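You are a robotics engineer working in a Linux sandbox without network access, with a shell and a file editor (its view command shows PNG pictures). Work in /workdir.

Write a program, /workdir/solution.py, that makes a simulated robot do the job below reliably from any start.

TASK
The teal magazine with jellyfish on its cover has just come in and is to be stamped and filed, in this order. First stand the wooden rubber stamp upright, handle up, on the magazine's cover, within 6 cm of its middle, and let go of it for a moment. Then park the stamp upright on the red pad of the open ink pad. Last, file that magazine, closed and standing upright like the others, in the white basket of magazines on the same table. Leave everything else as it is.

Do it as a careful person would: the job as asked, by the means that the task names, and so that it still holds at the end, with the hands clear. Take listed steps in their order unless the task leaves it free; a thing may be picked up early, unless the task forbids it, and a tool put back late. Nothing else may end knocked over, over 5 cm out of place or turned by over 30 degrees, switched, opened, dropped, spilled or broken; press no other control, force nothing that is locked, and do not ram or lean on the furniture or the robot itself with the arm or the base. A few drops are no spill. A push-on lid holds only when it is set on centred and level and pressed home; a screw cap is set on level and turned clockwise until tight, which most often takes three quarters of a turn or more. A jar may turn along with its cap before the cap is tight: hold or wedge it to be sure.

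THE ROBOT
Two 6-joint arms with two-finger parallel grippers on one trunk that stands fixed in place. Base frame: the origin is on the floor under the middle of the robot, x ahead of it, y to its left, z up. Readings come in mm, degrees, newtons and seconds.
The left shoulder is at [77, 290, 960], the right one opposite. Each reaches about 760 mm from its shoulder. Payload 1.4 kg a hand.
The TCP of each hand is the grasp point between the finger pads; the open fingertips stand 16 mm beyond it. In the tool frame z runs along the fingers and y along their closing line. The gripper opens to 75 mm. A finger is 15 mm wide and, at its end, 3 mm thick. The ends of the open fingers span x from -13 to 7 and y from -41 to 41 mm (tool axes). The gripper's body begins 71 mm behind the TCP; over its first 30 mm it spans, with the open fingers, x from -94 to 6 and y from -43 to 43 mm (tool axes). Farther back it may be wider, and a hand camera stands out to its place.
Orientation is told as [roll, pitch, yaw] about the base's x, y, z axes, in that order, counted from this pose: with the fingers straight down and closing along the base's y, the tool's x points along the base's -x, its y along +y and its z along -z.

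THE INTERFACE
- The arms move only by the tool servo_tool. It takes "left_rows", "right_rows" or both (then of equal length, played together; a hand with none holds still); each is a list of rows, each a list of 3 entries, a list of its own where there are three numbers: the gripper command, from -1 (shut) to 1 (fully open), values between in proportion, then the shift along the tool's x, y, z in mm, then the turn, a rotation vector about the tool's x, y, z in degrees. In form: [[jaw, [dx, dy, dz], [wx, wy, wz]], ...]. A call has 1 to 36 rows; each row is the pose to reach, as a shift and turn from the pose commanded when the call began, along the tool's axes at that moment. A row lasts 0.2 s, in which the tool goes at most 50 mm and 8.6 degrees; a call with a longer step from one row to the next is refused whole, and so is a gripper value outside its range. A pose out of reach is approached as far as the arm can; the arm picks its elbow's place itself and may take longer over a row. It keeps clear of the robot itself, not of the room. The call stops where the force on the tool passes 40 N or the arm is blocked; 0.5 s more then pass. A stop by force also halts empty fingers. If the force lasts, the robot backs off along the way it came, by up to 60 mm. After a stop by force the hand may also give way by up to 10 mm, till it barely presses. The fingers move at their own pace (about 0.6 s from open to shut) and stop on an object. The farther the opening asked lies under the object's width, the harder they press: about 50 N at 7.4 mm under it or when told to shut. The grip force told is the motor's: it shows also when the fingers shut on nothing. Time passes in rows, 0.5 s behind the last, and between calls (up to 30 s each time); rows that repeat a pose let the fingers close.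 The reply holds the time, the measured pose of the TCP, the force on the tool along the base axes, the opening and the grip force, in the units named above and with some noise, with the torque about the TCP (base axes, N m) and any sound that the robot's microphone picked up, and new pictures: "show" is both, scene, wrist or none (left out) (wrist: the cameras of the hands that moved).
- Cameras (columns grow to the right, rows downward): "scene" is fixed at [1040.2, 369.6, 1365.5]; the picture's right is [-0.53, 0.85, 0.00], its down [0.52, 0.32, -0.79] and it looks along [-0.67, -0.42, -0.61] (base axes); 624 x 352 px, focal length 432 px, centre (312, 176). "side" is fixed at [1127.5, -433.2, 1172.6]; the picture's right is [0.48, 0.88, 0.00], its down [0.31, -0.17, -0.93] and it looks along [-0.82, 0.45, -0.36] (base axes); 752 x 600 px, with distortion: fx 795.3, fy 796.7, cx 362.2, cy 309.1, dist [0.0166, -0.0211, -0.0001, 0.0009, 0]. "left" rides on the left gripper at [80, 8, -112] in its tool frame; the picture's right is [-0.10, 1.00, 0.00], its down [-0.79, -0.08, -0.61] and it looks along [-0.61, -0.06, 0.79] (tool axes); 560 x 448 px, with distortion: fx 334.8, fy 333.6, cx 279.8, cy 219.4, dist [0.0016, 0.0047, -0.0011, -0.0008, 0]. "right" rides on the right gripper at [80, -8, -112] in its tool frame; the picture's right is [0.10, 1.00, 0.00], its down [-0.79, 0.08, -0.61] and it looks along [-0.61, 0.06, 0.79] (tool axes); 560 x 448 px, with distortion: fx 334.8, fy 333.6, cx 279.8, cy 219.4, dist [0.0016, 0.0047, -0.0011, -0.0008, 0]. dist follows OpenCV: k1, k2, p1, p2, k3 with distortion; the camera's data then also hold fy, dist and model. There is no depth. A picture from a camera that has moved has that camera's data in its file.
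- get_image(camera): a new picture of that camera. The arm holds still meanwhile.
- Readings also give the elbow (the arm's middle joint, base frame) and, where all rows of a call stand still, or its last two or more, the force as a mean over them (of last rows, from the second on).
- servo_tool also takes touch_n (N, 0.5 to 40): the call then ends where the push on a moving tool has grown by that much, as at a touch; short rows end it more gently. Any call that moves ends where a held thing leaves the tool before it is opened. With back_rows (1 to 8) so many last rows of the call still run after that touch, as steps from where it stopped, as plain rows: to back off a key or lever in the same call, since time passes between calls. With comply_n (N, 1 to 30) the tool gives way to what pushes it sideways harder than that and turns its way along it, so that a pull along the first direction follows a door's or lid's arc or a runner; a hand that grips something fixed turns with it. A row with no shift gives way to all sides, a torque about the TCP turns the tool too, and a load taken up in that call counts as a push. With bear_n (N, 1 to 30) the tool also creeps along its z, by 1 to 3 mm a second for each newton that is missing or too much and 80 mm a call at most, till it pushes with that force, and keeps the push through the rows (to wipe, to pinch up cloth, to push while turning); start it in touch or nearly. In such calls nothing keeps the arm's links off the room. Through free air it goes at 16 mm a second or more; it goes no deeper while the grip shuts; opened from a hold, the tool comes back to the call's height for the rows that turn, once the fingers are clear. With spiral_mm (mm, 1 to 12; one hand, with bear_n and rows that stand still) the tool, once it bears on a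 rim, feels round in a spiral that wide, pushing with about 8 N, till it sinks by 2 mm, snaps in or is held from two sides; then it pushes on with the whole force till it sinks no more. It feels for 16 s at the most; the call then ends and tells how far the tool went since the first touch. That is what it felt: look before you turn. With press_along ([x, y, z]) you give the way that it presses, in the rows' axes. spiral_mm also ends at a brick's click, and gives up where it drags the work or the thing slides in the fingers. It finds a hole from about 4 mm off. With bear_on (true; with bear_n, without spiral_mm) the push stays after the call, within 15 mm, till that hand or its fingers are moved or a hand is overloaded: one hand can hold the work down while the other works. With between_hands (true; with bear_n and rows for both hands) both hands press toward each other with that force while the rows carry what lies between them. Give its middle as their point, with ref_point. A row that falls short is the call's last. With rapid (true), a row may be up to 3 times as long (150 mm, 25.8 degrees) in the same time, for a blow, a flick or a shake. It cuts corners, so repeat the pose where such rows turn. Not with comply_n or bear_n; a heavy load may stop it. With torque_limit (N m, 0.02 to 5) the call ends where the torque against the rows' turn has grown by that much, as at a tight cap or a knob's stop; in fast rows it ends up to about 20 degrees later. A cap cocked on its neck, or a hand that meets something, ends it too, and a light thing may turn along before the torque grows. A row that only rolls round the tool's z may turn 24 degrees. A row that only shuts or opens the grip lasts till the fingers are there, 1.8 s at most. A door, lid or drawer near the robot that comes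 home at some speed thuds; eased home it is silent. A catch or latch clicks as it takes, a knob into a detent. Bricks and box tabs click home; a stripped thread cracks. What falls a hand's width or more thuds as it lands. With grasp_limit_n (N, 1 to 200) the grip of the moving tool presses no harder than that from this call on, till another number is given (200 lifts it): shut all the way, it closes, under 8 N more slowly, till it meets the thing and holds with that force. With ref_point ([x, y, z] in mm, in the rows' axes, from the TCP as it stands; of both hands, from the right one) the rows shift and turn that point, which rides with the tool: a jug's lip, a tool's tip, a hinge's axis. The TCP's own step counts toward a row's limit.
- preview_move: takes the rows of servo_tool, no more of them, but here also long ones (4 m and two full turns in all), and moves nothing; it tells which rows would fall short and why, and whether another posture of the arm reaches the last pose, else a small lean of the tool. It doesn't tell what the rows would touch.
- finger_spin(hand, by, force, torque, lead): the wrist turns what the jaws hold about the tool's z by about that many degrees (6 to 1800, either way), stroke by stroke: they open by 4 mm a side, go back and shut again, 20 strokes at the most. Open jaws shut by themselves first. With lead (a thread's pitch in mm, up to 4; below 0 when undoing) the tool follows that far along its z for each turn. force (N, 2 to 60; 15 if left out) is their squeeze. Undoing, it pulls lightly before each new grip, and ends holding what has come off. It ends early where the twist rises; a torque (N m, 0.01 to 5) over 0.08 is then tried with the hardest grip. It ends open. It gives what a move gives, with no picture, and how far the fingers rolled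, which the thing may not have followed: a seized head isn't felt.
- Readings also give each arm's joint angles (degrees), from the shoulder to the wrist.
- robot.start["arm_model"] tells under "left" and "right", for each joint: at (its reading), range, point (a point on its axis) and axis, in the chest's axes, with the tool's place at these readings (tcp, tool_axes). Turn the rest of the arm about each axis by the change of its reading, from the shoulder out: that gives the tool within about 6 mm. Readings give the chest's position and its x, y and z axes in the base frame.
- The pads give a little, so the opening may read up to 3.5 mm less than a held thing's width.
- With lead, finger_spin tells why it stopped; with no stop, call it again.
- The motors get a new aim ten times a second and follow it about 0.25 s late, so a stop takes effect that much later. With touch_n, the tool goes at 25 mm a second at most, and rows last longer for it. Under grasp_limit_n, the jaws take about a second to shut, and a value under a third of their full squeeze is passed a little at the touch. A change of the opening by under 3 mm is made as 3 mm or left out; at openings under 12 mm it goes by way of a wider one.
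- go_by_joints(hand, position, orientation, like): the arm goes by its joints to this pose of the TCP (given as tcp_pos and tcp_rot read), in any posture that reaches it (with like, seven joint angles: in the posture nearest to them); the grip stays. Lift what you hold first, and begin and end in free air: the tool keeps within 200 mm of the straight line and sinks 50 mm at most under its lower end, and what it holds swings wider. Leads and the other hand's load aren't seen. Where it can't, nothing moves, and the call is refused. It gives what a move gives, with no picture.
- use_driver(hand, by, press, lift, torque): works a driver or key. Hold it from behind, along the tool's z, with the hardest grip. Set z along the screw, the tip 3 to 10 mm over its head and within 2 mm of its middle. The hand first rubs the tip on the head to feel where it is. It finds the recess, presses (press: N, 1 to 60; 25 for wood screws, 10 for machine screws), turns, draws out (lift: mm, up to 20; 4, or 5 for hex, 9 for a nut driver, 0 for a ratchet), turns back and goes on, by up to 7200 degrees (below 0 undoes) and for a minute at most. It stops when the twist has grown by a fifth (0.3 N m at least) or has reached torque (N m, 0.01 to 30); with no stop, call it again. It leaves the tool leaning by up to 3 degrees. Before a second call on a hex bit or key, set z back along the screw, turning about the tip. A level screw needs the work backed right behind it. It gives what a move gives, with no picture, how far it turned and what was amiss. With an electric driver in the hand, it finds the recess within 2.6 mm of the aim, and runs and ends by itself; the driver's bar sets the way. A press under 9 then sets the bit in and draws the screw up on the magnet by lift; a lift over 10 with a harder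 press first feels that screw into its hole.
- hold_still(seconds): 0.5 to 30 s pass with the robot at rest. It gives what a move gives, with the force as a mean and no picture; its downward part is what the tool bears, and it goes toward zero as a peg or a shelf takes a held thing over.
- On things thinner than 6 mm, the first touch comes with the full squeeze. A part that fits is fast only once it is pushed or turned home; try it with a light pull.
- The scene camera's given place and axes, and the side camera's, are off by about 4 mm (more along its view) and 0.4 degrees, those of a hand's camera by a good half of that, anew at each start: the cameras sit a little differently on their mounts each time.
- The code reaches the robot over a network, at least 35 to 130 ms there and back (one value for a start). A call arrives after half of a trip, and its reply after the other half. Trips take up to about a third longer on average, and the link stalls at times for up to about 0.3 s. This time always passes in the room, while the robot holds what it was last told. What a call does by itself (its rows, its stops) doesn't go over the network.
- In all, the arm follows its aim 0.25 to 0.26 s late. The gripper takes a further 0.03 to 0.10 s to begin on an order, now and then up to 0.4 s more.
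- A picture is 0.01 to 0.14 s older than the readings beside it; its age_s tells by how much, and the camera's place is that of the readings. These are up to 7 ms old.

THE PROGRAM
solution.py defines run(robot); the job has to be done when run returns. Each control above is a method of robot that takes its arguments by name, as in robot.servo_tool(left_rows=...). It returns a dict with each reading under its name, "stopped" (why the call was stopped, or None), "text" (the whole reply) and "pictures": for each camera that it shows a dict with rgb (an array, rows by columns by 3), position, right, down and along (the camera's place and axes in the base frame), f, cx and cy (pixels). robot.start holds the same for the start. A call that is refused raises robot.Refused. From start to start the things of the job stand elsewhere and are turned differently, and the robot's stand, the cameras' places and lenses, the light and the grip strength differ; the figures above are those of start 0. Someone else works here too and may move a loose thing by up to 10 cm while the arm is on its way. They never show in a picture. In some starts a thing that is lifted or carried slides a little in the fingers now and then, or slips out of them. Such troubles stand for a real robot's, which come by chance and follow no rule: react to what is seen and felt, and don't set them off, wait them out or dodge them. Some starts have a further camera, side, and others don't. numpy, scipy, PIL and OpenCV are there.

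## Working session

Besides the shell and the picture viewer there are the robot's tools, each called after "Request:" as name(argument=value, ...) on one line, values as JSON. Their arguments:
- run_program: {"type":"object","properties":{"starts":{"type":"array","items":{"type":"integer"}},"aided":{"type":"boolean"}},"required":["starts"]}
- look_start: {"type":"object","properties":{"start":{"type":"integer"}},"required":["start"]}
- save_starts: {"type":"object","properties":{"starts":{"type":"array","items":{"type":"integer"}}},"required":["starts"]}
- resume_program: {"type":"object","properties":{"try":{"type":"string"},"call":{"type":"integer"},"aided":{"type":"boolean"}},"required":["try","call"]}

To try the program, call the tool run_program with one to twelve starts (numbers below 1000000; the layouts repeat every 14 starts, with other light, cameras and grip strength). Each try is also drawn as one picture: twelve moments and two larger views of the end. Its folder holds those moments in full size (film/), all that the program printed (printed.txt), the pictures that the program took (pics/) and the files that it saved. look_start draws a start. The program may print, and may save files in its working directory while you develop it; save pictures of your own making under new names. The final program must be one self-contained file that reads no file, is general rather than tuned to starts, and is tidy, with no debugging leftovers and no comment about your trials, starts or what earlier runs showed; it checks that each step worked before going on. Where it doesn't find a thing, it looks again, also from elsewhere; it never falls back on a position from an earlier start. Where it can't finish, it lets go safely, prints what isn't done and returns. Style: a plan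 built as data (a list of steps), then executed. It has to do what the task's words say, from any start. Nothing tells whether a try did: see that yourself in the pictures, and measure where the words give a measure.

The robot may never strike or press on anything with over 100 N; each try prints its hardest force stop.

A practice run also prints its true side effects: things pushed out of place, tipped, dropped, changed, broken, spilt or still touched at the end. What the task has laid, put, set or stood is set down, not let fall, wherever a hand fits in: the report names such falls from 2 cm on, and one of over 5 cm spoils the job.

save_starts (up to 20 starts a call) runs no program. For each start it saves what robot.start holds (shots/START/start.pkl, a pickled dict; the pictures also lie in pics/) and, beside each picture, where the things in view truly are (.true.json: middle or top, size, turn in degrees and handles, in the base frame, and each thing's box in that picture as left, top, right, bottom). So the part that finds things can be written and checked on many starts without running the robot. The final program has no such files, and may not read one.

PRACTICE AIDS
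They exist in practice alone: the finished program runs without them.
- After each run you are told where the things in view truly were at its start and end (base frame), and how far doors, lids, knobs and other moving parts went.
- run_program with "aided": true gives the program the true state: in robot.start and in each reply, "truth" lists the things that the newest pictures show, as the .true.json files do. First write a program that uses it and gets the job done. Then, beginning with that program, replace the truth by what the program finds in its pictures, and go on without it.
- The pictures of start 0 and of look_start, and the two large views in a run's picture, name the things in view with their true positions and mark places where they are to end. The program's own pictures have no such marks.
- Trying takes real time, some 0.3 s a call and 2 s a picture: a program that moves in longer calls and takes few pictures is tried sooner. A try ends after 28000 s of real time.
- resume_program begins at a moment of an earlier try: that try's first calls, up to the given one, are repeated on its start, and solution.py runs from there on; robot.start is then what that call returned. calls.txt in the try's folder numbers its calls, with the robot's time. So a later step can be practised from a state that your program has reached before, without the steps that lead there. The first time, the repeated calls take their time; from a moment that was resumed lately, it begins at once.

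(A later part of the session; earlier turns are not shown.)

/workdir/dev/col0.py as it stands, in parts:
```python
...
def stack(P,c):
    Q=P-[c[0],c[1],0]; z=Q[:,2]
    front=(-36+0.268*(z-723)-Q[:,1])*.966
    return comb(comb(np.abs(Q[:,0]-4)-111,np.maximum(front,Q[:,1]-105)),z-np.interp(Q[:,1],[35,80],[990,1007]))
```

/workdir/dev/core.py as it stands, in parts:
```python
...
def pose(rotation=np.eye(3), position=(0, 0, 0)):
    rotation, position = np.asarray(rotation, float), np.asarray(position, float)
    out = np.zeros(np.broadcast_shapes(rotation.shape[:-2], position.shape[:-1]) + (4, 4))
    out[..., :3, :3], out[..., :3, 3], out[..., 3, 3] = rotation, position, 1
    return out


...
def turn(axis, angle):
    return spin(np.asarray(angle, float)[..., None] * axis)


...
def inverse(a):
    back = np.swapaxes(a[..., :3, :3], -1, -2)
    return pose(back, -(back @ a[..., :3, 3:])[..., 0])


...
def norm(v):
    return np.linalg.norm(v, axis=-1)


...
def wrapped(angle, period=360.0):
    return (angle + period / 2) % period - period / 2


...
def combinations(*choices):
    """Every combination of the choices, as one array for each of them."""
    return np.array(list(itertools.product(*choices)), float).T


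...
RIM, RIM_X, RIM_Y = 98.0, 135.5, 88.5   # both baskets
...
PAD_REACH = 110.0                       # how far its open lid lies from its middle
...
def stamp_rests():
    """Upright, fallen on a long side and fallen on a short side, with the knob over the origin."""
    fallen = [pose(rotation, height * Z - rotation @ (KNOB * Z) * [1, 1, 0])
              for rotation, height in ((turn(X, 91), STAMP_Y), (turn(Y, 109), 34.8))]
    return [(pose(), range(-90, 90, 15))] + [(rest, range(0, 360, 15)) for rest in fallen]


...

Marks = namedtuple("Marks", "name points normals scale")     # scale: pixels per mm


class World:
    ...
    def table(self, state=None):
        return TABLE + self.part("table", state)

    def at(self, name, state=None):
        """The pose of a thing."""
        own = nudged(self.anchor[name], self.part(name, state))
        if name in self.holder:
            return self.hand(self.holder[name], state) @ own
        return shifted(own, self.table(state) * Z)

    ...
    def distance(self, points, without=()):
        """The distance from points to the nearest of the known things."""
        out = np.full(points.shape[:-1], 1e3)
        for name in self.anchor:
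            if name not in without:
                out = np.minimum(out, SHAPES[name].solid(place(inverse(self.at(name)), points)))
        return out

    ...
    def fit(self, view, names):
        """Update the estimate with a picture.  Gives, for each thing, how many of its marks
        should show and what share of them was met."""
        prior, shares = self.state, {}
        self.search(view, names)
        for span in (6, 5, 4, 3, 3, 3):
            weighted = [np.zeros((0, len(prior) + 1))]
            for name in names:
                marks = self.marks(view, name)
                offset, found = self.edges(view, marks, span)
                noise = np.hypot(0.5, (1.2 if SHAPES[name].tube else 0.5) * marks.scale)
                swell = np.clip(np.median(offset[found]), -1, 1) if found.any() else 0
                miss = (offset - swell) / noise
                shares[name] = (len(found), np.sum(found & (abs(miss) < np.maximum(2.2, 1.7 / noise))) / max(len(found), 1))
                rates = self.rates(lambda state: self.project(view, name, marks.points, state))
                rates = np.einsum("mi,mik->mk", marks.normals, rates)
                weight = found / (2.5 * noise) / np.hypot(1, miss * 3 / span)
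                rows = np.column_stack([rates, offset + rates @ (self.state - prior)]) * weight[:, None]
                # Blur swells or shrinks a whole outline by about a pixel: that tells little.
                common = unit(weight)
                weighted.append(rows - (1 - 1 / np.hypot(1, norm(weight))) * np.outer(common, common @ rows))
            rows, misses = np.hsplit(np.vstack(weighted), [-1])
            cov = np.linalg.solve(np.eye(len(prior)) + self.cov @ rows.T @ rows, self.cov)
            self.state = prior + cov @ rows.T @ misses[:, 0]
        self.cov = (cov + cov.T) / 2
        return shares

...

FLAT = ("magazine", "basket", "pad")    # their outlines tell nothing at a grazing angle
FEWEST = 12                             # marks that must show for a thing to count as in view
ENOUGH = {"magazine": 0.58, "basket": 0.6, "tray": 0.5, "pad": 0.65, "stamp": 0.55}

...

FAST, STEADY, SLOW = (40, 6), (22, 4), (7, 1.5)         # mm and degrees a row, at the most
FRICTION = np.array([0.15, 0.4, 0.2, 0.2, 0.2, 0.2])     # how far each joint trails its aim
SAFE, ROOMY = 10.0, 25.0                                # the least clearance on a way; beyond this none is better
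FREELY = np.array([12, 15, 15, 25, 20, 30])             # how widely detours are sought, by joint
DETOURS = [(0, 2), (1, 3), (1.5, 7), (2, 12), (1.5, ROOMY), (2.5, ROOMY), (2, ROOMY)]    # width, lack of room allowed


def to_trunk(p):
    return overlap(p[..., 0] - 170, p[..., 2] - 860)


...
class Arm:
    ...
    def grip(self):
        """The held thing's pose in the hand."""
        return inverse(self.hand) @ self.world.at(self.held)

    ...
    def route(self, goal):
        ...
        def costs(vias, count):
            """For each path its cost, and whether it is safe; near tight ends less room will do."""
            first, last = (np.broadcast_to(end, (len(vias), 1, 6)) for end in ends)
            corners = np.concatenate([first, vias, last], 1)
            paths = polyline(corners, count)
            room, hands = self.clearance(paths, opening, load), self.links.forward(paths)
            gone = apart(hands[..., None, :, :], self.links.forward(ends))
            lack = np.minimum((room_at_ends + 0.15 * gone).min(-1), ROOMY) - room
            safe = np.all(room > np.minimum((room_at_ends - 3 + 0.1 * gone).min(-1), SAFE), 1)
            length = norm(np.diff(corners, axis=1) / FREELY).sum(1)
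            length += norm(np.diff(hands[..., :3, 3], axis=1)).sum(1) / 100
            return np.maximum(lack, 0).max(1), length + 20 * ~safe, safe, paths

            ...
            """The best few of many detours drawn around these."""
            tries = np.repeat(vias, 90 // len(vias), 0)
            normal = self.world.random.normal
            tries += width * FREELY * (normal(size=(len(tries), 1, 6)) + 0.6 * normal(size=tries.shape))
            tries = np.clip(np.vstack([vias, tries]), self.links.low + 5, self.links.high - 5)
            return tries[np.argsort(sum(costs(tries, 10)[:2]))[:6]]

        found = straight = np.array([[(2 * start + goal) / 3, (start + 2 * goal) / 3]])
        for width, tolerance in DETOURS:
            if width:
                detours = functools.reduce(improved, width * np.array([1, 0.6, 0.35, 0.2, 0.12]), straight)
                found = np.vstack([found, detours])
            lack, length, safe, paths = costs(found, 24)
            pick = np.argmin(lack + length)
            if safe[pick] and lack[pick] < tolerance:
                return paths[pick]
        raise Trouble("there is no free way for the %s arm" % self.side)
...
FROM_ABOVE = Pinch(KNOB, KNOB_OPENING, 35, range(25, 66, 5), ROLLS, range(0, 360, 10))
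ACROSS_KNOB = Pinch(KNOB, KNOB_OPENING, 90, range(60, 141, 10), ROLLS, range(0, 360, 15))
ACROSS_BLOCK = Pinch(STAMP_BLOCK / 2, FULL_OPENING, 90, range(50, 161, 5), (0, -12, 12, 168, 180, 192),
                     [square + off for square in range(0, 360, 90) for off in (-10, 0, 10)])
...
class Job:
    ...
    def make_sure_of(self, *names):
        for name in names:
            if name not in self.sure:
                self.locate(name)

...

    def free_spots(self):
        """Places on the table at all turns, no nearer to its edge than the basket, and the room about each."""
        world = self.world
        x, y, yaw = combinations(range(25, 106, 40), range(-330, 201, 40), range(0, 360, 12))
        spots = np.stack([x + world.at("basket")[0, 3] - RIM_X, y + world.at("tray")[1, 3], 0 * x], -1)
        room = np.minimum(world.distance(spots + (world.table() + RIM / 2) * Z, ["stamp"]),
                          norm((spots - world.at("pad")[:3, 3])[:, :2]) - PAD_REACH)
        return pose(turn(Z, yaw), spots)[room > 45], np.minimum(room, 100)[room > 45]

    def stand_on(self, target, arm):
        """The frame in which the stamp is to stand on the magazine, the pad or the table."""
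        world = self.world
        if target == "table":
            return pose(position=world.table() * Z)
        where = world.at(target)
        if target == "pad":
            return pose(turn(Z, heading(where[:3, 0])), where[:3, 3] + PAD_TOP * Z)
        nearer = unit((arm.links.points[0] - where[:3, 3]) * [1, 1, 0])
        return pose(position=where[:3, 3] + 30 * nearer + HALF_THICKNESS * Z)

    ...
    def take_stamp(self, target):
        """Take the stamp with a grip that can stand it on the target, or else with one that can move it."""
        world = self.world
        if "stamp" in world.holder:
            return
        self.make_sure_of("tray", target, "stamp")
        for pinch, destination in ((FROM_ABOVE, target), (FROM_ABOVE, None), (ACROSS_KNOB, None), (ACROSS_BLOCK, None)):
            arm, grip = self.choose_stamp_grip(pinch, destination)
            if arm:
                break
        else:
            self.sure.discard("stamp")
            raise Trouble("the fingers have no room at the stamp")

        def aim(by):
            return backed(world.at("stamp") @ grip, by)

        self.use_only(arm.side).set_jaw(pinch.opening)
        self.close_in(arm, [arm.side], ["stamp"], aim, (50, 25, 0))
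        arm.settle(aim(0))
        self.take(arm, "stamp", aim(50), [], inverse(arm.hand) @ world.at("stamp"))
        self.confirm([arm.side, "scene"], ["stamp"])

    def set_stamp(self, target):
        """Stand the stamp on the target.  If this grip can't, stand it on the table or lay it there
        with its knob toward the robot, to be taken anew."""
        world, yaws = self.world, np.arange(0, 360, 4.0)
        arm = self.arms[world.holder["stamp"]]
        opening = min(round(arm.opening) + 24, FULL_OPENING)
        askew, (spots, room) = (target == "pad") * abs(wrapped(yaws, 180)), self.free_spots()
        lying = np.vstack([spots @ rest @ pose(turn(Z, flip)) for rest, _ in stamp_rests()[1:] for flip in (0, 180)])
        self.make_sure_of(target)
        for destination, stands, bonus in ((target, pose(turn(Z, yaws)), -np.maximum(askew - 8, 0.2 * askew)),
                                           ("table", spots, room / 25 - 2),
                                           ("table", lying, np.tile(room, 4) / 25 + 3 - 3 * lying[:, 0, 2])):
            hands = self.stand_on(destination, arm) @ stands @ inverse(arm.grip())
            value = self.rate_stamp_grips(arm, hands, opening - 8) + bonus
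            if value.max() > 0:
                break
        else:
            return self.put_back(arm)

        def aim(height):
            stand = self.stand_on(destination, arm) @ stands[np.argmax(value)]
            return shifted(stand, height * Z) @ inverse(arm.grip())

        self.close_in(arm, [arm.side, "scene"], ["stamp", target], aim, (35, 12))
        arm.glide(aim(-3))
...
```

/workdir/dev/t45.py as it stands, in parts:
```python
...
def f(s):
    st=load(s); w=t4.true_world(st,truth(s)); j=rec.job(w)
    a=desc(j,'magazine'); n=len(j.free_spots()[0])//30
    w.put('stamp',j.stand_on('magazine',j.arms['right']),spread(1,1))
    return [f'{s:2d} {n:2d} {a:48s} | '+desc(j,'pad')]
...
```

```bash
cd /workdir/dev && python3 - <<'EOF'
s=open('p5_job.py').read()
old=s[s.index('    def free_spots(self):'):s.index('    def stand_on(self, target, arm):')]
new='''    def spare_spots(self):
        """Poses on the table, no nearer to its edge than the basket is, and how welcome each is by its room."""
        world = self.world
        x, y, yaw = combinations(range(25, 106, 40), range(-330, 201, 40), range(0, 360, 12))
        spots = np.stack([x + world.at("basket")[0, 3] - RIM_X, y + world.at("tray")[1, 3], 0 * x], -1)
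        room = np.minimum(world.distance(spots + (world.table() + RIM / 2) * Z, ["stamp"]),
                          norm((spots - world.at("pad")[:3, 3])[:, :2]) - PAD_REACH)
        return pose(turn(Z, yaw), spots), np.where(room > 45, np.minimum(room / 25, 4) - 2, -99)

'''
s=s.replace(old,new)
s=s.replace('''        for pinch, destination in ((FROM_ABOVE, target), (FROM_ABOVE, None), (ACROSS_KNOB, None), (ACROSS_BLOCK, None)):
''','''        for pinch, destination in ((FROM_ABOVE, target), (FROM_ABOVE, None),
                                   (ACROSS_KNOB, None), (ACROSS_BLOCK, None)):
''')
old=s[s.index('        askew, (spots, room) = '):s.index('            hands = self.stand_on(destination, arm) @ stands @ inverse(arm.grip())')]
new='''        self.make_sure_of(target)
        askew = (target == "pad") * abs(wrapped(yaws, 180))
        spots, welcome = self.spare_spots()
        lying = np.vstack([spots @ rest @ pose(turn(Z, flip))
                           for rest, _ in stamp_rests()[1:] for flip in (0, 180)])
        for destination, stands, bonus in ((target, pose(turn(Z, yaws)), -np.maximum(askew - 8, 0.2 * askew)),
                                           ("table", spots, welcome),
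                                           ("table", lying, np.tile(welcome, 4) + 5 - 3 * lying[:, 0, 2])):
'''
s=s.replace(old,new)
open('p5_job.py','w').write(s)
s=open('p3_vision.py').read()
s=s.replace('''                shares[name] = (len(found), np.sum(found & (abs(miss) < np.maximum(2.2, 1.7 / noise))) / max(len(found), 1))
''','''                met = found & (abs(miss) < np.maximum(2.2, 1.7 / noise))
                shares[name] = (len(met), met.sum() / max(len(met), 1))
''')
old=s[s.index('\n\nFLAT = ("magazine"'):]
s=s.replace(old,'\n\n')
s=s.replace('''Marks = namedtuple("Marks", "name points normals scale")     # scale: pixels per mm
''','''# Marks: points on a thing's outline, their outward normals in a picture, and its pixels per mm there.
Marks = namedtuple("Marks", "name points normals scale")
FLAT = ("magazine", "basket", "pad")    # their outlines tell nothing at a grazing angle
FEWEST = 12                             # marks that must show for a thing to count as in view
ENOUGH = {"magazine": 0.58, "basket": 0.6, "tray": 0.5, "pad": 0.65, "stamp": 0.55}     # share of them met
''')
open('p3_vision.py','w').write(s)
s=open('p4_motion.py').read()
old=s[s.index('FAST, STEADY, SLOW'):s.index('\n\ndef to_trunk')]
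new='''FAST, STEADY, SLOW = (40, 6), (22, 4), (7, 1.5)         # mm and degrees a row, at the most
FRICTION = np.array([0.15, 0.4, 0.2, 0.2, 0.2, 0.2])    # how far each joint trails its aim
SAFE, ROOMY = 10.0, 25.0                                # the least clearance on a way; beyond this none is better
FREELY = np.array([12, 15, 15, 25, 20, 30])             # how widely detours are sought, by joint
# The searches for a way, in turn: the width of the detours, and how much the way may lack of being roomy.
SEARCHES = [(0, 2), (1, 3), (1.5, 7), (2, 12), (1.5, ROOMY), (2.5, ROOMY), (2, ROOMY)]
'''
s=s.replace(old,new).replace('in DETOURS','in SEARCHES')
s=s.replace('"""For each path its cost, and whether it is safe; near tight ends less room will do."""','''"""For the paths by these vias: lack of room, length, whether safe, and joint angles.
            Near tight ends less room will do."""''')
open('p4_motion.py','w').write(s)
EOF
sed -i 's/free_spots()\[0\])\/\/30/spare_spots()[0])\/\/30/' t45.py; sh build.sh; awk 'length>115{print FILENAME": "FNR": "length}' p?_*.py; grep -n -B3 -A3 '^# ---' core.py | grep -v '^--$' | cut -c1-70 | head -70; sed -n '/def route/,/no free way/p' core.py
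```

```text
23-    """A step can't go on the way it began."""
24-
25-
26:# ---------------------------------------------------------------- 
27-# Poses are 4 x 4 matrices; the helpers also take stacks of them.
28-
29-def pose(rotation=np.eye(3), position=(0, 0, 0)):
136-    return turn(Z, np.arange(0, 360, 22.5)) @ (radius * X) + z * Z
137-
138-
139:# ----------------------------------------------------------------
140-
141-FULL_OPENING = 75.0
142-WRIST = np.array([-44.0, 0.0, -166.0])  # where the last two axes 
233-                         for p, r in parts], -2)
234-
235-
236:# ----------------------------------------------------------------
237-# The magazine's frame: origin in its middle, spine at -x, head at
238-# The others' origins are in the middle of their feet; the basket'
239-
332-         "magazine": Hold(200, (1.5, 9), 70, np.array([4, 0.3, 4, 
333-
334-
335:# ----------------------------------------------------------------
336-
337-class View:
338-    """A picture with its camera's data, and for each thing a map 
423-    return np.vstack(points), np.vstack(normals)
424-
425-
426:# ----------------------------------------------------------------
427-
428-def spread(shift, angle):
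429-    return np.array([shift] * 3 + [angle] * 3, float)
786-        return outcome is not None
787-
788-
789:# ----------------------------------------------------------------
790-
791-FAST, STEADY, SLOW = (40, 6), (22, 4), (7, 1.5)         # mm and d
792-FRICTION = np.array([0.15, 0.4, 0.2, 0.2, 0.2, 0.2])    # how far 
999-        poses = shifted(self.hand, -np.arange(0, 400, 3)[:, None] 
1000-        self.glide(poses[np.argmax(self.rate(poses[1:], self.open
1001-
1002:# ---------------------------------------------------------------
1003-
1004-def tilted(azimuth, tilt, roll):
1005-    """A hand's rotation: fingers down, leaning out toward the az
1475-        return self.rests("magazine", ["right", "scene"], as_aske
1476-
1477-
1478:# ---------------------------------------------------------------
1479-# A check or an action is a method of Job, followed by its argume
1480-
1481-Step = namedtuple("Step", "goal check actions")
    def route(self, goal):
        """A short path with good clearance from the present joint angles to the goal."""
        start, opening, load = self.joints, self.opening, self.load()
        ends = np.array([start, goal])
        room_at_ends = self.clearance(ends, opening, load)

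        def costs(vias, count):
            """For the paths by these vias: lack of room, length, whether safe, and joint angles.
            Near tight ends less room will do."""
            first, last = (np.broadcast_to(end, (len(vias), 1, 6)) for end in ends)
            corners = np.concatenate([first, vias, last], 1)
            paths = polyline(corners, count)
            room, hands = self.clearance(paths, opening, load), self.links.forward(paths)
            gone = apart(hands[..., None, :, :], self.links.forward(ends))
            lack = np.minimum((room_at_ends + 0.15 * gone).min(-1), ROOMY) - room
            safe = np.all(room > np.minimum((room_at_ends - 3 + 0.1 * gone).min(-1), SAFE), 1)
            length = norm(np.diff(corners, axis=1) / FREELY).sum(1)
            length += norm(np.diff(hands[..., :3, 3], axis=1)).sum(1) / 100
            return np.maximum(lack, 0).max(1), length + 20 * ~safe, safe, paths

        def improved(vias, width):
            """The best few of many detours drawn around these."""
            tries = np.repeat(vias, 90 // len(vias), 0)
            normal = self.world.random.normal
            tries += width * FREELY * (normal(size=(len(tries), 1, 6)) + 0.6 * normal(size=tries.shape))
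            tries = np.clip(np.vstack([vias, tries]), self.links.low + 5, self.links.high - 5)
            return tries[np.argsort(sum(costs(tries, 10)[:2]))[:6]]

        found = straight = np.array([[(2 * start + goal) / 3, (start + 2 * goal) / 3]])
        for width, tolerance in SEARCHES:
            if width:
                detours = functools.reduce(improved, width * np.array([1, 0.6, 0.35, 0.2, 0.12]), straight)
                found = np.vstack([found, detours])
            lack, length, safe, paths = costs(found, 24)
            pick = np.argmin(lack + length)
            if safe[pick] and lack[pick] < tolerance:
                return paths[pick]
        raise Trouble("there is no free way for the %s arm" % self.side)
```

```bash
cd /workdir/dev && echo >> p4_motion.py && sh build.sh && python3 -c "import core" && grep -n -B3 'the job$' core.py | cut -c1-60
```

```text
1000-        self.glide(poses[np.argmax(self.rate(poses[1:],
1001-
1002-
1003:# -----------------------------------------------------
```

Request:
run_program(starts=[212,213,300,301,302,303,304,305,306,307,308,309])

```text
start 212: the program ran to its end; ended at 280 s after 119 calls; force stops 0; side effects: none; picture: runs/020_start212/film.png
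truly, at the start (base frame, mm): rubber stamp middle [326.0, 31.0, 759.0], turned 108.0 degrees; magazine middle [560.0, -110.0, 819.0], turned 0.0 degrees; ink pad top [330.0, -419.0, 734.0], turned -83.0 degrees; white plastic basket top [480.0, 200.0, 723.0], turned 0.0 degrees; front half of issue thirteen middle [482.0, 201.0, 857.0], turned to -0.0 degrees (shut 0.0, open 178.0); magazine middle [482.0, 204.0, 856.0], turned 0.0 degrees; front half of issue fourteen middle [560.0, -110.0, 822.0], turned to -0.0 degrees (shut 0.0, open 178.0); plastic basket middle [510.0, -110.0, 769.0], turned 0.0 degrees; front half of issue twelve middle [487.0, 213.0, 858.0], turned to -0.0 degrees (shut 0.0, open 178.0); front half of issue eleven middle [479.0, 224.0, 859.0], turned to -0.0 degrees (shut 0.0, open 178.0); magazine middle [487.0, 215.0, 857.0], turned 0.0 degrees; magazine middle [479.0, 226.0, 858.0], turned 0.0 degrees; front half of issue ten middle [483.0, 235.0, 860.0], turned to -0.0 degrees (shut 0.0, open 178.0); magazine middle [483.0, 237.0, 859.0], turned 0.0 degrees; front half of issue eight middle [477.0, 245.0, 862.0], turned to -0.0 degrees (shut 0.0, open 178.0); magazine middle [477.0, 248.0, 862.0], turned 0.0 degrees
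truly, at the end (base frame, mm): rubber stamp middle [330.0, -420.0, 773.0], turned -83.0 degrees; magazine middle [479.0, 193.0, 855.0], turned 0.0 degrees; ink pad top [330.0, -419.0, 734.0], turned -83.0 degrees; white plastic basket top [480.0, 200.0, 723.0], turned 0.0 degrees; front half of issue one middle [481.0, 280.0, 858.0], turned to -0.0 degrees (shut 0.0, open 178.0); front half of issue six middle [476.0, 256.0, 865.0], turned to -0.0 degrees (shut 0.0, open 178.0); magazine middle [480.0, 268.0, 860.0], turned 0.0 degrees; front half of issue two middle [491.0, 276.0, 864.0], turned to -0.0 degrees (shut 0.0, open 178.0); front half of issue four middle [480.0, 265.0, 861.0], turned to -0.0 degrees (shut 0.0, open 178.0); front half of issue three middle [481.0, 269.0, 856.0], turned to -0.0 degrees (shut 0.0, open 178.0); front half of issue eight middle [477.0, 245.0, 862.0], turned to -0.0 degrees (shut 0.0, open 178.0); magazine middle [479.0, 262.0, 853.0], turned 0.0 degrees; front half of issue five middle [479.0, 259.0, 854.0], turned to -0.0 degrees (shut 0.0, open 178.0); magazine middle [481.0, 252.0, 857.0], turned 0.0 degrees; front half of issue seven middle [481.0, 249.0, 857.0], turned to -0.0 degrees (shut 0.0, open 178.0); magazine middle [483.0, 237.0, 859.0], turned 0.0 degrees
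truly, parts that move: front half of issue thirteen turns from 0 (shut) to 178 (open) degrees: -0 at the start, -0 to -0 on the way, -0 at the end; front half of issue fourteen turns from 0 (shut) to 178 (open) degrees: -0 at the start, -0 to -0 on the way, -0 at the end; front half of issue twelve turns from 0 (shut) to 178 (open) degrees: -0 at the start, -0 to -0 on the way, -0 at the end; front half of issue eleven turns from 0 (shut) to 178 (open) degrees: -0 at the start, -0 to -0 on the way, -0 at the end; front half of issue ten turns from 0 (shut) to 178 (open) degrees: -0 at the start, -0 to -0 on the way, -0 at the end; front half of issue eight turns from 0 (shut) to 178 (open) degrees: -0 at the start, -0 to -0 on the way, -0 at the end; front half of issue one turns from 0 (shut) to 178 (open) degrees: -0 at the start, -0 to -0 on the way, -0 at the end; front half of issue six turns from 0 (shut) to 178 (open) degrees: -0 at the start, -0 to -0 on the way, -0 at the end

start 213: the program ran to its end; ended at 259 s after 112 calls; force stops 0; side effects: none; picture: runs/020_start213/film.png
truly, at the start (base frame, mm): rubber stamp middle [331.0, 27.0, 759.0], turned -77.0 degrees; magazine middle [560.0, -60.0, 819.0], turned 0.0 degrees; ink pad top [392.0, -294.0, 734.0], turned -162.0 degrees; plastic basket middle [510.0, -60.0, 769.0], turned 0.0 degrees; front half of issue fourteen middle [560.0, -60.0, 822.0], turned to -0.0 degrees (shut 0.0, open 178.0); ink pad middle [403.0, -328.0, 728.0], turned -162.0 degrees; front half of issue thirteen middle [482.0, 251.0, 857.0], turned to -0.0 degrees (shut 0.0, open 178.0); magazine middle [482.0, 254.0, 856.0], turned 0.0 degrees; front half of issue twelve middle [487.0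, 263.0, 858.0], turned to -0.0 degrees (shut 0.0, open 178.0); front half of issue eleven middle [479.0, 274.0, 859.0], turned to -0.0 degrees (shut 0.0, open 178.0); magazine middle [487.0, 265.0, 857.0], turned 0.0 degrees; magazine middle [479.0, 276.0, 858.0], turned 0.0 degrees; front half of issue ten middle [483.0, 285.0, 860.0], turned to -0.0 degrees (shut 0.0, open 178.0); front half of issue eight middle [477.0, 295.0, 862.0], turned to -0.0 degrees (shut 0.0, open 178.0); magazine middle [483.0, 287.0, 859.0], turned 0.0 degrees; magazine middle [477.0, 298.0, 862.0], turned 0.0 degrees
truly, at the end (base frame, mm): rubber stamp middle [393.0, -293.0, 773.0], turned -161.0 degrees; magazine middle [479.0, 246.0, 855.0], turned 0.0 degrees; ink pad top [392.0, -294.0, 734.0], turned -162.0 degrees; magazine middle [476.0, 308.0, 864.0], turned 0.0 degrees; front half of issue six middle [476.0, 306.0, 865.0], turned to -0.0 degrees (shut 0.0, open 178.0); magazine middle [480.0, 318.0, 860.0], turned 0.0 degrees; front half of issue four middle [480.0, 315.0, 861.0], turned to -0.0 degrees (shut 0.0, open 178.0); magazine middle [491.0, 328.0, 863.0], turned 0.0 degrees; front half of issue two middle [491.0, 326.0, 864.0], turned to -0.0 degrees (shut 0.0, open 178.0); magazine middle [477.0, 298.0, 862.0], turned 0.0 degrees; magazine middle [481.0, 322.0, 856.0], turned 0.0 degrees; front half of issue eight middle [477.0, 295.0, 862.0], turned to -0.0 degrees (shut 0.0, open 178.0); front half of issue three middle [481.0, 319.0, 856.0], turned to -0.0 degrees (shut 0.0, open 178.0); magazine middle [479.0, 312.0, 853.0], turned 0.0 degrees; front half of issue five middle [479.0, 309.0, 854.0], turned to -0.0 degrees (shut 0.0, open 178.0); magazine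 middle [481.0, 302.0, 857.0], turned 0.0 degrees
truly, parts that move: front half of issue fourteen turns from 0 (shut) to 178 (open) degrees: -0 at the start, -0 to -0 on the way, -0 at the end; front half of issue thirteen turns from 0 (shut) to 178 (open) degrees: -0 at the start, -0 to -0 on the way, -0 at the end; front half of issue twelve turns from 0 (shut) to 178 (open) degrees: -0 at the start, -0 to -0 on the way, -0 at the end; front half of issue eleven turns from 0 (shut) to 178 (open) degrees: -0 at the start, -0 to -0 on the way, -0 at the end; front half of issue ten turns from 0 (shut) to 178 (open) degrees: -0 at the start, -0 to -0 on the way, -0 at the end; front half of issue eight turns from 0 (shut) to 178 (open) degrees: -0 at the start, -0 to -0 on the way, -0 at the end; front half of issue six turns from 0 (shut) to 178 (open) degrees: -0 at the start, -0 to -0 on the way, -0 at the end; front half of issue one turns from 0 (shut) to 178 (open) degrees: -0 at the start, -0 to -0 on the way, -0 at the end

start 300: the program ran to its end; ended at 300 s after 117 calls; force stops 0; side effects: none; picture: runs/020_start300/film.png
truly, at the start (base frame, mm): rubber stamp middle [335.0, -40.0, 759.0], turned -83.0 degrees; magazine middle [560.0, -110.0, 819.0], turned 0.0 degrees; ink pad top [394.0, -468.0, 734.0], turned -54.0 degrees; white plastic basket top [480.0, 200.0, 723.0], turned 0.0 degrees; front half of issue thirteen middle [482.0, 201.0, 857.0], turned to -0.0 degrees (shut 0.0, open 178.0); magazine middle [482.0, 204.0, 856.0], turned 0.0 degrees; front half of issue twelve middle [487.0, 213.0, 858.0], turned to -0.0 degrees (shut 0.0, open 178.0); front half of issue eleven middle [479.0, 224.0,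 859.0], turned to -0.0 degrees (shut 0.0, open 178.0); magazine middle [487.0, 215.0, 857.0], turned 0.0 degrees; magazine middle [479.0, 226.0, 858.0], turned 0.0 degrees; front half of issue fourteen middle [560.0, -110.0, 822.0], turned to -0.0 degrees (shut 0.0, open 178.0); plastic basket middle [510.0, -110.0, 769.0], turned 0.0 degrees; front half of issue ten middle [483.0, 235.0, 860.0], turned to -0.0 degrees (shut 0.0, open 178.0); magazine middle [483.0, 237.0, 859.0], turned 0.0 degrees; front half of issue eight middle [477.0, 245.0, 862.0], turned to -0.0 degrees (shut 0.0, open 178.0); magazine middle [477.0, 248.0, 862.0], turned 0.0 degrees
truly, at the end (base frame, mm): rubber stamp middle [397.0, -469.0, 773.0], turned -54.0 degrees; magazine middle [480.0, 194.0, 855.0], turned 0.0 degrees; ink pad top [394.0, -468.0, 734.0], turned -54.0 degrees; white plastic basket top [480.0, 200.0, 723.0], turned 0.0 degrees; magazine middle [476.0, 258.0, 864.0], turned 0.0 degrees; front half of issue six middle [476.0, 256.0, 865.0], turned to -0.0 degrees (shut 0.0, open 178.0); magazine middle [491.0, 278.0, 863.0], turned 0.0 degrees; front half of issue two middle [491.0, 275.0, 864.0], turned to -0.0 degrees (shut 0.0, open 178.0); front half of issue four middle [480.0, 265.0, 861.0], turned to -0.0 degrees (shut 0.0, open 178.0); front half of issue three middle [481.0, 269.0, 856.0], turned to -0.0 degrees (shut 0.0, open 178.0); magazine middle [477.0, 248.0, 862.0], turned 0.0 degrees; front half of issue eight middle [477.0, 245.0, 862.0], turned to -0.0 degrees (shut 0.0, open 178.0); magazine middle [483.0, 237.0, 859.0], turned 0.0 degrees; front half of issue ten middle [483.0, 235.0, 860.0], turned to -0.0 degrees (shut 0.0, open 178.0);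 magazine middle [479.0, 226.0, 858.0], turned 0.0 degrees; front half of issue eleven middle [479.0, 224.0, 859.0], turned to -0.0 degrees (shut 0.0, open 178.0)
truly, parts that move: front half of issue thirteen turns from 0 (shut) to 178 (open) degrees: -0 at the start, -0 to -0 on the way, -0 at the end; front half of issue twelve turns from 0 (shut) to 178 (open) degrees: -0 at the start, -0 to -0 on the way, -0 at the end; front half of issue eleven turns from 0 (shut) to 178 (open) degrees: -0 at the start, -0 to -0 on the way, -0 at the end; front half of issue fourteen turns from 0 (shut) to 178 (open) degrees: -0 at the start, -0 to -0 on the way, -0 at the end; front half of issue ten turns from 0 (shut) to 178 (open) degrees: -0 at the start, -0 to -0 on the way, -0 at the end; front half of issue eight turns from 0 (shut) to 178 (open) degrees: -0 at the start, -0 to -0 on the way, -0 at the end; front half of issue one turns from 0 (shut) to 178 (open) degrees: -0 at the start, -0 to -0 on the way, -0 at the end; front half of issue six turns from 0 (shut) to 178 (open) degrees: -0 at the start, -0 to -0 on the way, -0 at the end

start 301: the program ran to its end; ended at 276 s after 114 calls; force stops 0; side effects: none; picture: runs/020_start301/film.png
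truly, at the start (base frame, mm): rubber stamp middle [431.0, 91.0, 759.0], turned 77.0 degrees; magazine middle [560.0, -60.0, 819.0], turned 0.0 degrees; ink pad top [524.0, -269.0, 734.0], turned 91.0 degrees; front half of issue thirteen middle [482.0, 251.0, 857.0], turned to -0.0 degrees (shut 0.0, open 178.0); magazine middle [482.0, 254.0, 856.0], turned 0.0 degrees; front half of issue eleven middle [479.0, 274.0, 859.0], turned to -0.0 degrees (shut 0.0, open 178.0); front half of issue twelve middle [487.0, 263.0, 858.0], turned to -0.0 degrees (shut 0.0, open 178.0); magazine middle [479.0, 276.0, 858.0], turned 0.0 degrees; magazine middle [487.0, 265.0, 857.0], turned 0.0 degrees; front half of issue ten middle [483.0, 285.0, 860.0], turned to -0.0 degrees (shut 0.0, open 178.0); front half of issue eight middle [477.0, 295.0, 862.0], turned to -0.0 degrees (shut 0.0, open 178.0); magazine middle [483.0, 287.0, 859.0], turned 0.0 degrees; magazine middle [477.0, 298.0, 862.0], turned 0.0 degrees; front half of issue nine middle [482.0, 289.0, 855.0], turned to -0.0 degrees (shut 0.0, open 178.0); magazine middle [482.0, 292.0, 855.0], turned 0.0 degrees; front half of issue six middle [476.0, 305.0, 865.0], turned to -0.0 degrees (shut 0.0, open 178.0)
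truly, at the end (base frame, mm): rubber stamp middle [527.0, -271.0, 773.0], turned 91.0 degrees; magazine middle [482.0, 245.0, 855.0], turned 0.0 degrees; ink pad top [524.0, -269.0, 734.0], turned 91.0 degrees; magazine middle [476.0, 308.0, 864.0], turned 0.0 degrees; front half of issue six middle [476.0, 306.0, 865.0], turned to -0.0 degrees (shut 0.0, open 178.0); magazine middle [480.0, 318.0, 860.0], turned 0.0 degrees; front half of issue four middle [480.0, 315.0, 861.0], turned to -0.0 degrees (shut 0.0, open 178.0); magazine middle [491.0, 328.0, 863.0], turned 0.0 degrees; front half of issue two middle [491.0, 326.0, 864.0], turned to -0.0 degrees (shut 0.0, open 178.0); magazine middle [477.0, 298.0, 862.0], turned 0.0 degrees; magazine middle [481.0, 322.0, 856.0], turned 0.0 degrees; front half of issue eight middle [477.0, 295.0, 862.0], turned to -0.0 degrees (shut 0.0, open 178.0); front half of issue three middle [481.0, 319.0, 856.0], turned to -0.0 degrees (shut 0.0, open 178.0); magazine middle [479.0, 312.0, 853.0], turned 0.0 degrees; front half of issue five middle [479.0, 309.0, 854.0], turned to -0.0 degrees (shut 0.0, open 178.0); magazine middle [481.0, 302.0, 857.0], turned 0.0 degrees
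truly, parts that move: front half of issue thirteen turns from 0 (shut) to 178 (open) degrees: -0 at the start, -0 to -0 on the way, -0 at the end; front half of issue eleven turns from 0 (shut) to 178 (open) degrees: -0 at the start, -0 to -0 on the way, -0 at the end; front half of issue twelve turns from 0 (shut) to 178 (open) degrees: -0 at the start, -0 to -0 on the way, -0 at the end; front half of issue ten turns from 0 (shut) to 178 (open) degrees: -0 at the start, -0 to -0 on the way, -0 at the end; front half of issue eight turns from 0 (shut) to 178 (open) degrees: -0 at the start, -0 to -0 on the way, -0 at the end; front half of issue nine turns from 0 (shut) to 178 (open) degrees: -0 at the start, -0 to -0 on the way, -0 at the end; front half of issue six turns from 0 (shut) to 178 (open) degrees: -0 at the start, -0 to -0 on the way, -0 at the end; front half of issue one turns from 0 (shut) to 178 (open) degrees: -0 at the start, -0 to -0 on the way, -0 at the end

start 302: the program ran to its end; ended at 279 s after 120 calls; force stops 0; side effects: none; picture: runs/020_start302/film.png
truly, at the start (base frame, mm): rubber stamp middle [377.0, 163.0, 759.0], turned -158.0 degrees; magazine middle [560.0, -10.0, 819.0], turned 0.0 degrees; ink pad top [410.0, -276.0, 734.0], turned -121.0 degrees; white plastic basket top [480.0, 300.0, 723.0], turned 0.0 degrees; front half of issue thirteen middle [482.0, 301.0, 857.0], turned to -0.0 degrees (shut 0.0, open 178.0); magazine middle [482.0, 304.0, 856.0], turned 0.0 degrees; front half of issue twelve middle [487.0, 313.0, 858.0], turned to -0.0 degrees (shut 0.0, open 178.0); front half of issue eleven middle [479.0, 324.0, 859.0], turned to -0.0 degrees (shut 0.0, open 178.0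); magazine middle [487.0, 315.0, 857.0], turned 0.0 degrees; magazine middle [479.0, 326.0, 858.0], turned 0.0 degrees; front half of issue ten middle [483.0, 335.0, 860.0], turned to -0.0 degrees (shut 0.0, open 178.0); magazine middle [483.0, 337.0, 859.0], turned 0.0 degrees; front half of issue eight middle [477.0, 345.0, 862.0], turned to -0.0 degrees (shut 0.0, open 178.0); magazine middle [477.0, 348.0, 862.0], turned 0.0 degrees; front half of issue nine middle [482.0, 339.0, 855.0], turned to -0.0 degrees (shut 0.0, open 178.0); magazine middle [482.0, 342.0, 855.0], turned 0.0 degrees
truly, at the end (base frame, mm): rubber stamp middle [411.0, -276.0, 773.0], turned -121.0 degrees; magazine middle [478.0, 294.0, 855.0], turned 0.0 degrees; ink pad top [410.0, -276.0, 734.0], turned -121.0 degrees; front half of issue six middle [476.0, 356.0, 865.0], turned to -0.0 degrees (shut 0.0, open 178.0); magazine middle [476.0, 358.0, 864.0], turned 0.0 degrees; magazine middle [477.0, 348.0, 862.0], turned 0.0 degrees; front half of issue eight middle [477.0, 345.0, 862.0], turned to -0.0 degrees (shut 0.0, open 178.0); front half of issue four middle [480.0, 365.0, 861.0], turned to -0.0 degrees (shut 0.0, open 178.0); magazine middle [480.0, 368.0, 860.0], turned 0.0 degrees; magazine middle [481.0, 382.0, 858.0], turned 0.0 degrees; front half of issue two middle [491.0, 376.0, 864.0], turned to -0.0 degrees (shut 0.0, open 178.0); magazine middle [491.0, 378.0, 863.0], turned 0.0 degrees; front half of issue three middle [481.0, 369.0, 856.0], turned to -0.0 degrees (shut 0.0, open 178.0); magazine middle [481.0, 372.0, 856.0], turned 0.0 degrees; magazine middle [481.0, 352.0, 857.0], turned 0.0 degrees; front half of issue seven middle [481.0, 349.0, 857.0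], turned to -0.0 degrees (shut 0.0, open 178.0)
truly, parts that move: front half of issue thirteen turns from 0 (shut) to 178 (open) degrees: -0 at the start, -0 to -0 on the way, -0 at the end; front half of issue twelve turns from 0 (shut) to 178 (open) degrees: -0 at the start, -0 to -0 on the way, -0 at the end; front half of issue eleven turns from 0 (shut) to 178 (open) degrees: -0 at the start, -0 to -0 on the way, -0 at the end; front half of issue ten turns from 0 (shut) to 178 (open) degrees: -0 at the start, -0 to -0 on the way, -0 at the end; front half of issue eight turns from 0 (shut) to 178 (open) degrees: -0 at the start, -0 to -0 on the way, -0 at the end; front half of issue nine turns from 0 (shut) to 178 (open) degrees: -0 at the start, -0 to -0 on the way, -0 at the end; front half of issue six turns from 0 (shut) to 178 (open) degrees: -0 at the start, -0 to -0 on the way, -0 at the end; front half of issue four turns from 0 (shut) to 178 (open) degrees: -0 at the start, -0 to -0 on the way, -0 at the end

start 303: the program ran to its end; ended at 286 s after 117 calls; force stops 0; side effects: none; picture: runs/020_start303/film.png
truly, at the start (base frame, mm): rubber stamp middle [378.0, 136.0, 759.0], turned -23.0 degrees; magazine middle [560.0, -10.0, 819.0], turned 0.0 degrees; ink pad top [439.0, -313.0, 734.0], turned 81.0 degrees; front half of issue thirteen middle [482.0, 301.0, 857.0], turned to -0.0 degrees (shut 0.0, open 178.0); magazine middle [482.0, 304.0, 856.0], turned 0.0 degrees; front half of issue twelve middle [487.0, 313.0, 858.0], turned to -0.0 degrees (shut 0.0, open 178.0); magazine middle [487.0, 315.0, 857.0], turned 0.0 degrees; front half of issue eleven middle [479.0, 324.0, 859.0], turned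 to -0.0 degrees (shut 0.0, open 178.0); magazine middle [479.0, 326.0, 858.0], turned 0.0 degrees; front half of issue ten middle [483.0, 335.0, 860.0], turned to -0.0 degrees (shut 0.0, open 178.0); magazine middle [483.0, 337.0, 859.0], turned 0.0 degrees; front half of issue eight middle [477.0, 345.0, 862.0], turned to -0.0 degrees (shut 0.0, open 178.0); front half of issue nine middle [482.0, 339.0, 855.0], turned to -0.0 degrees (shut 0.0, open 178.0); magazine middle [477.0, 348.0, 862.0], turned 0.0 degrees; magazine middle [482.0, 342.0, 855.0], turned 0.0 degrees; front half of issue six middle [476.0, 355.0, 865.0], turned to -0.0 degrees (shut 0.0, open 178.0)
truly, at the end (base frame, mm): rubber stamp middle [439.0, -313.0, 773.0], turned 80.0 degrees; magazine middle [481.0, 295.0, 855.0], turned 0.0 degrees; ink pad top [439.0, -313.0, 734.0], turned 81.0 degrees; front half of issue six middle [476.0, 356.0, 865.0], turned to -0.0 degrees (shut 0.0, open 178.0); magazine middle [476.0, 358.0, 864.0], turned 0.0 degrees; magazine middle [477.0, 348.0, 862.0], turned 0.0 degrees; front half of issue eight middle [477.0, 345.0, 862.0], turned to -0.0 degrees (shut 0.0, open 178.0); front half of issue four middle [480.0, 365.0, 861.0], turned to -0.0 degrees (shut 0.0, open 178.0); magazine middle [480.0, 368.0, 860.0], turned 0.0 degrees; front half of issue one middle [481.0, 380.0, 858.0], turned to -0.0 degrees (shut 0.0, open 178.0); magazine middle [481.0, 382.0, 858.0], turned 0.0 degrees; front half of issue two middle [491.0, 376.0, 864.0], turned to -0.0 degrees (shut 0.0, open 178.0); magazine middle [491.0, 378.0, 863.0], turned 0.0 degrees; front half of issue three middle [481.0, 369.0, 856.0], turned to -0.0 degrees (shut 0.0, open 178.0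); magazine middle [481.0, 372.0, 856.0], turned 0.0 degrees; magazine middle [481.0, 352.0, 857.0], turned 0.0 degrees
truly, parts that move: front half of issue thirteen turns from 0 (shut) to 178 (open) degrees: -0 at the start, -0 to -0 on the way, -0 at the end; front half of issue twelve turns from 0 (shut) to 178 (open) degrees: -0 at the start, -0 to -0 on the way, -0 at the end; front half of issue eleven turns from 0 (shut) to 178 (open) degrees: -0 at the start, -0 to -0 on the way, -0 at the end; front half of issue ten turns from 0 (shut) to 178 (open) degrees: -0 at the start, -0 to -0 on the way, -0 at the end; front half of issue eight turns from 0 (shut) to 178 (open) degrees: -0 at the start, -0 to -0 on the way, -0 at the end; front half of issue nine turns from 0 (shut) to 178 (open) degrees: -0 at the start, -0 to -0 on the way, -0 at the end; front half of issue six turns from 0 (shut) to 178 (open) degrees: -0 at the start, -0 to -0 on the way, -0 at the end; front half of issue four turns from 0 (shut) to 178 (open) degrees: -0 at the start, -0 to -0 on the way, -0 at the end

start 304: the program ran to its end; ended at 276 s after 116 calls; force stops 0; side effects: none; picture: runs/020_start304/film.png
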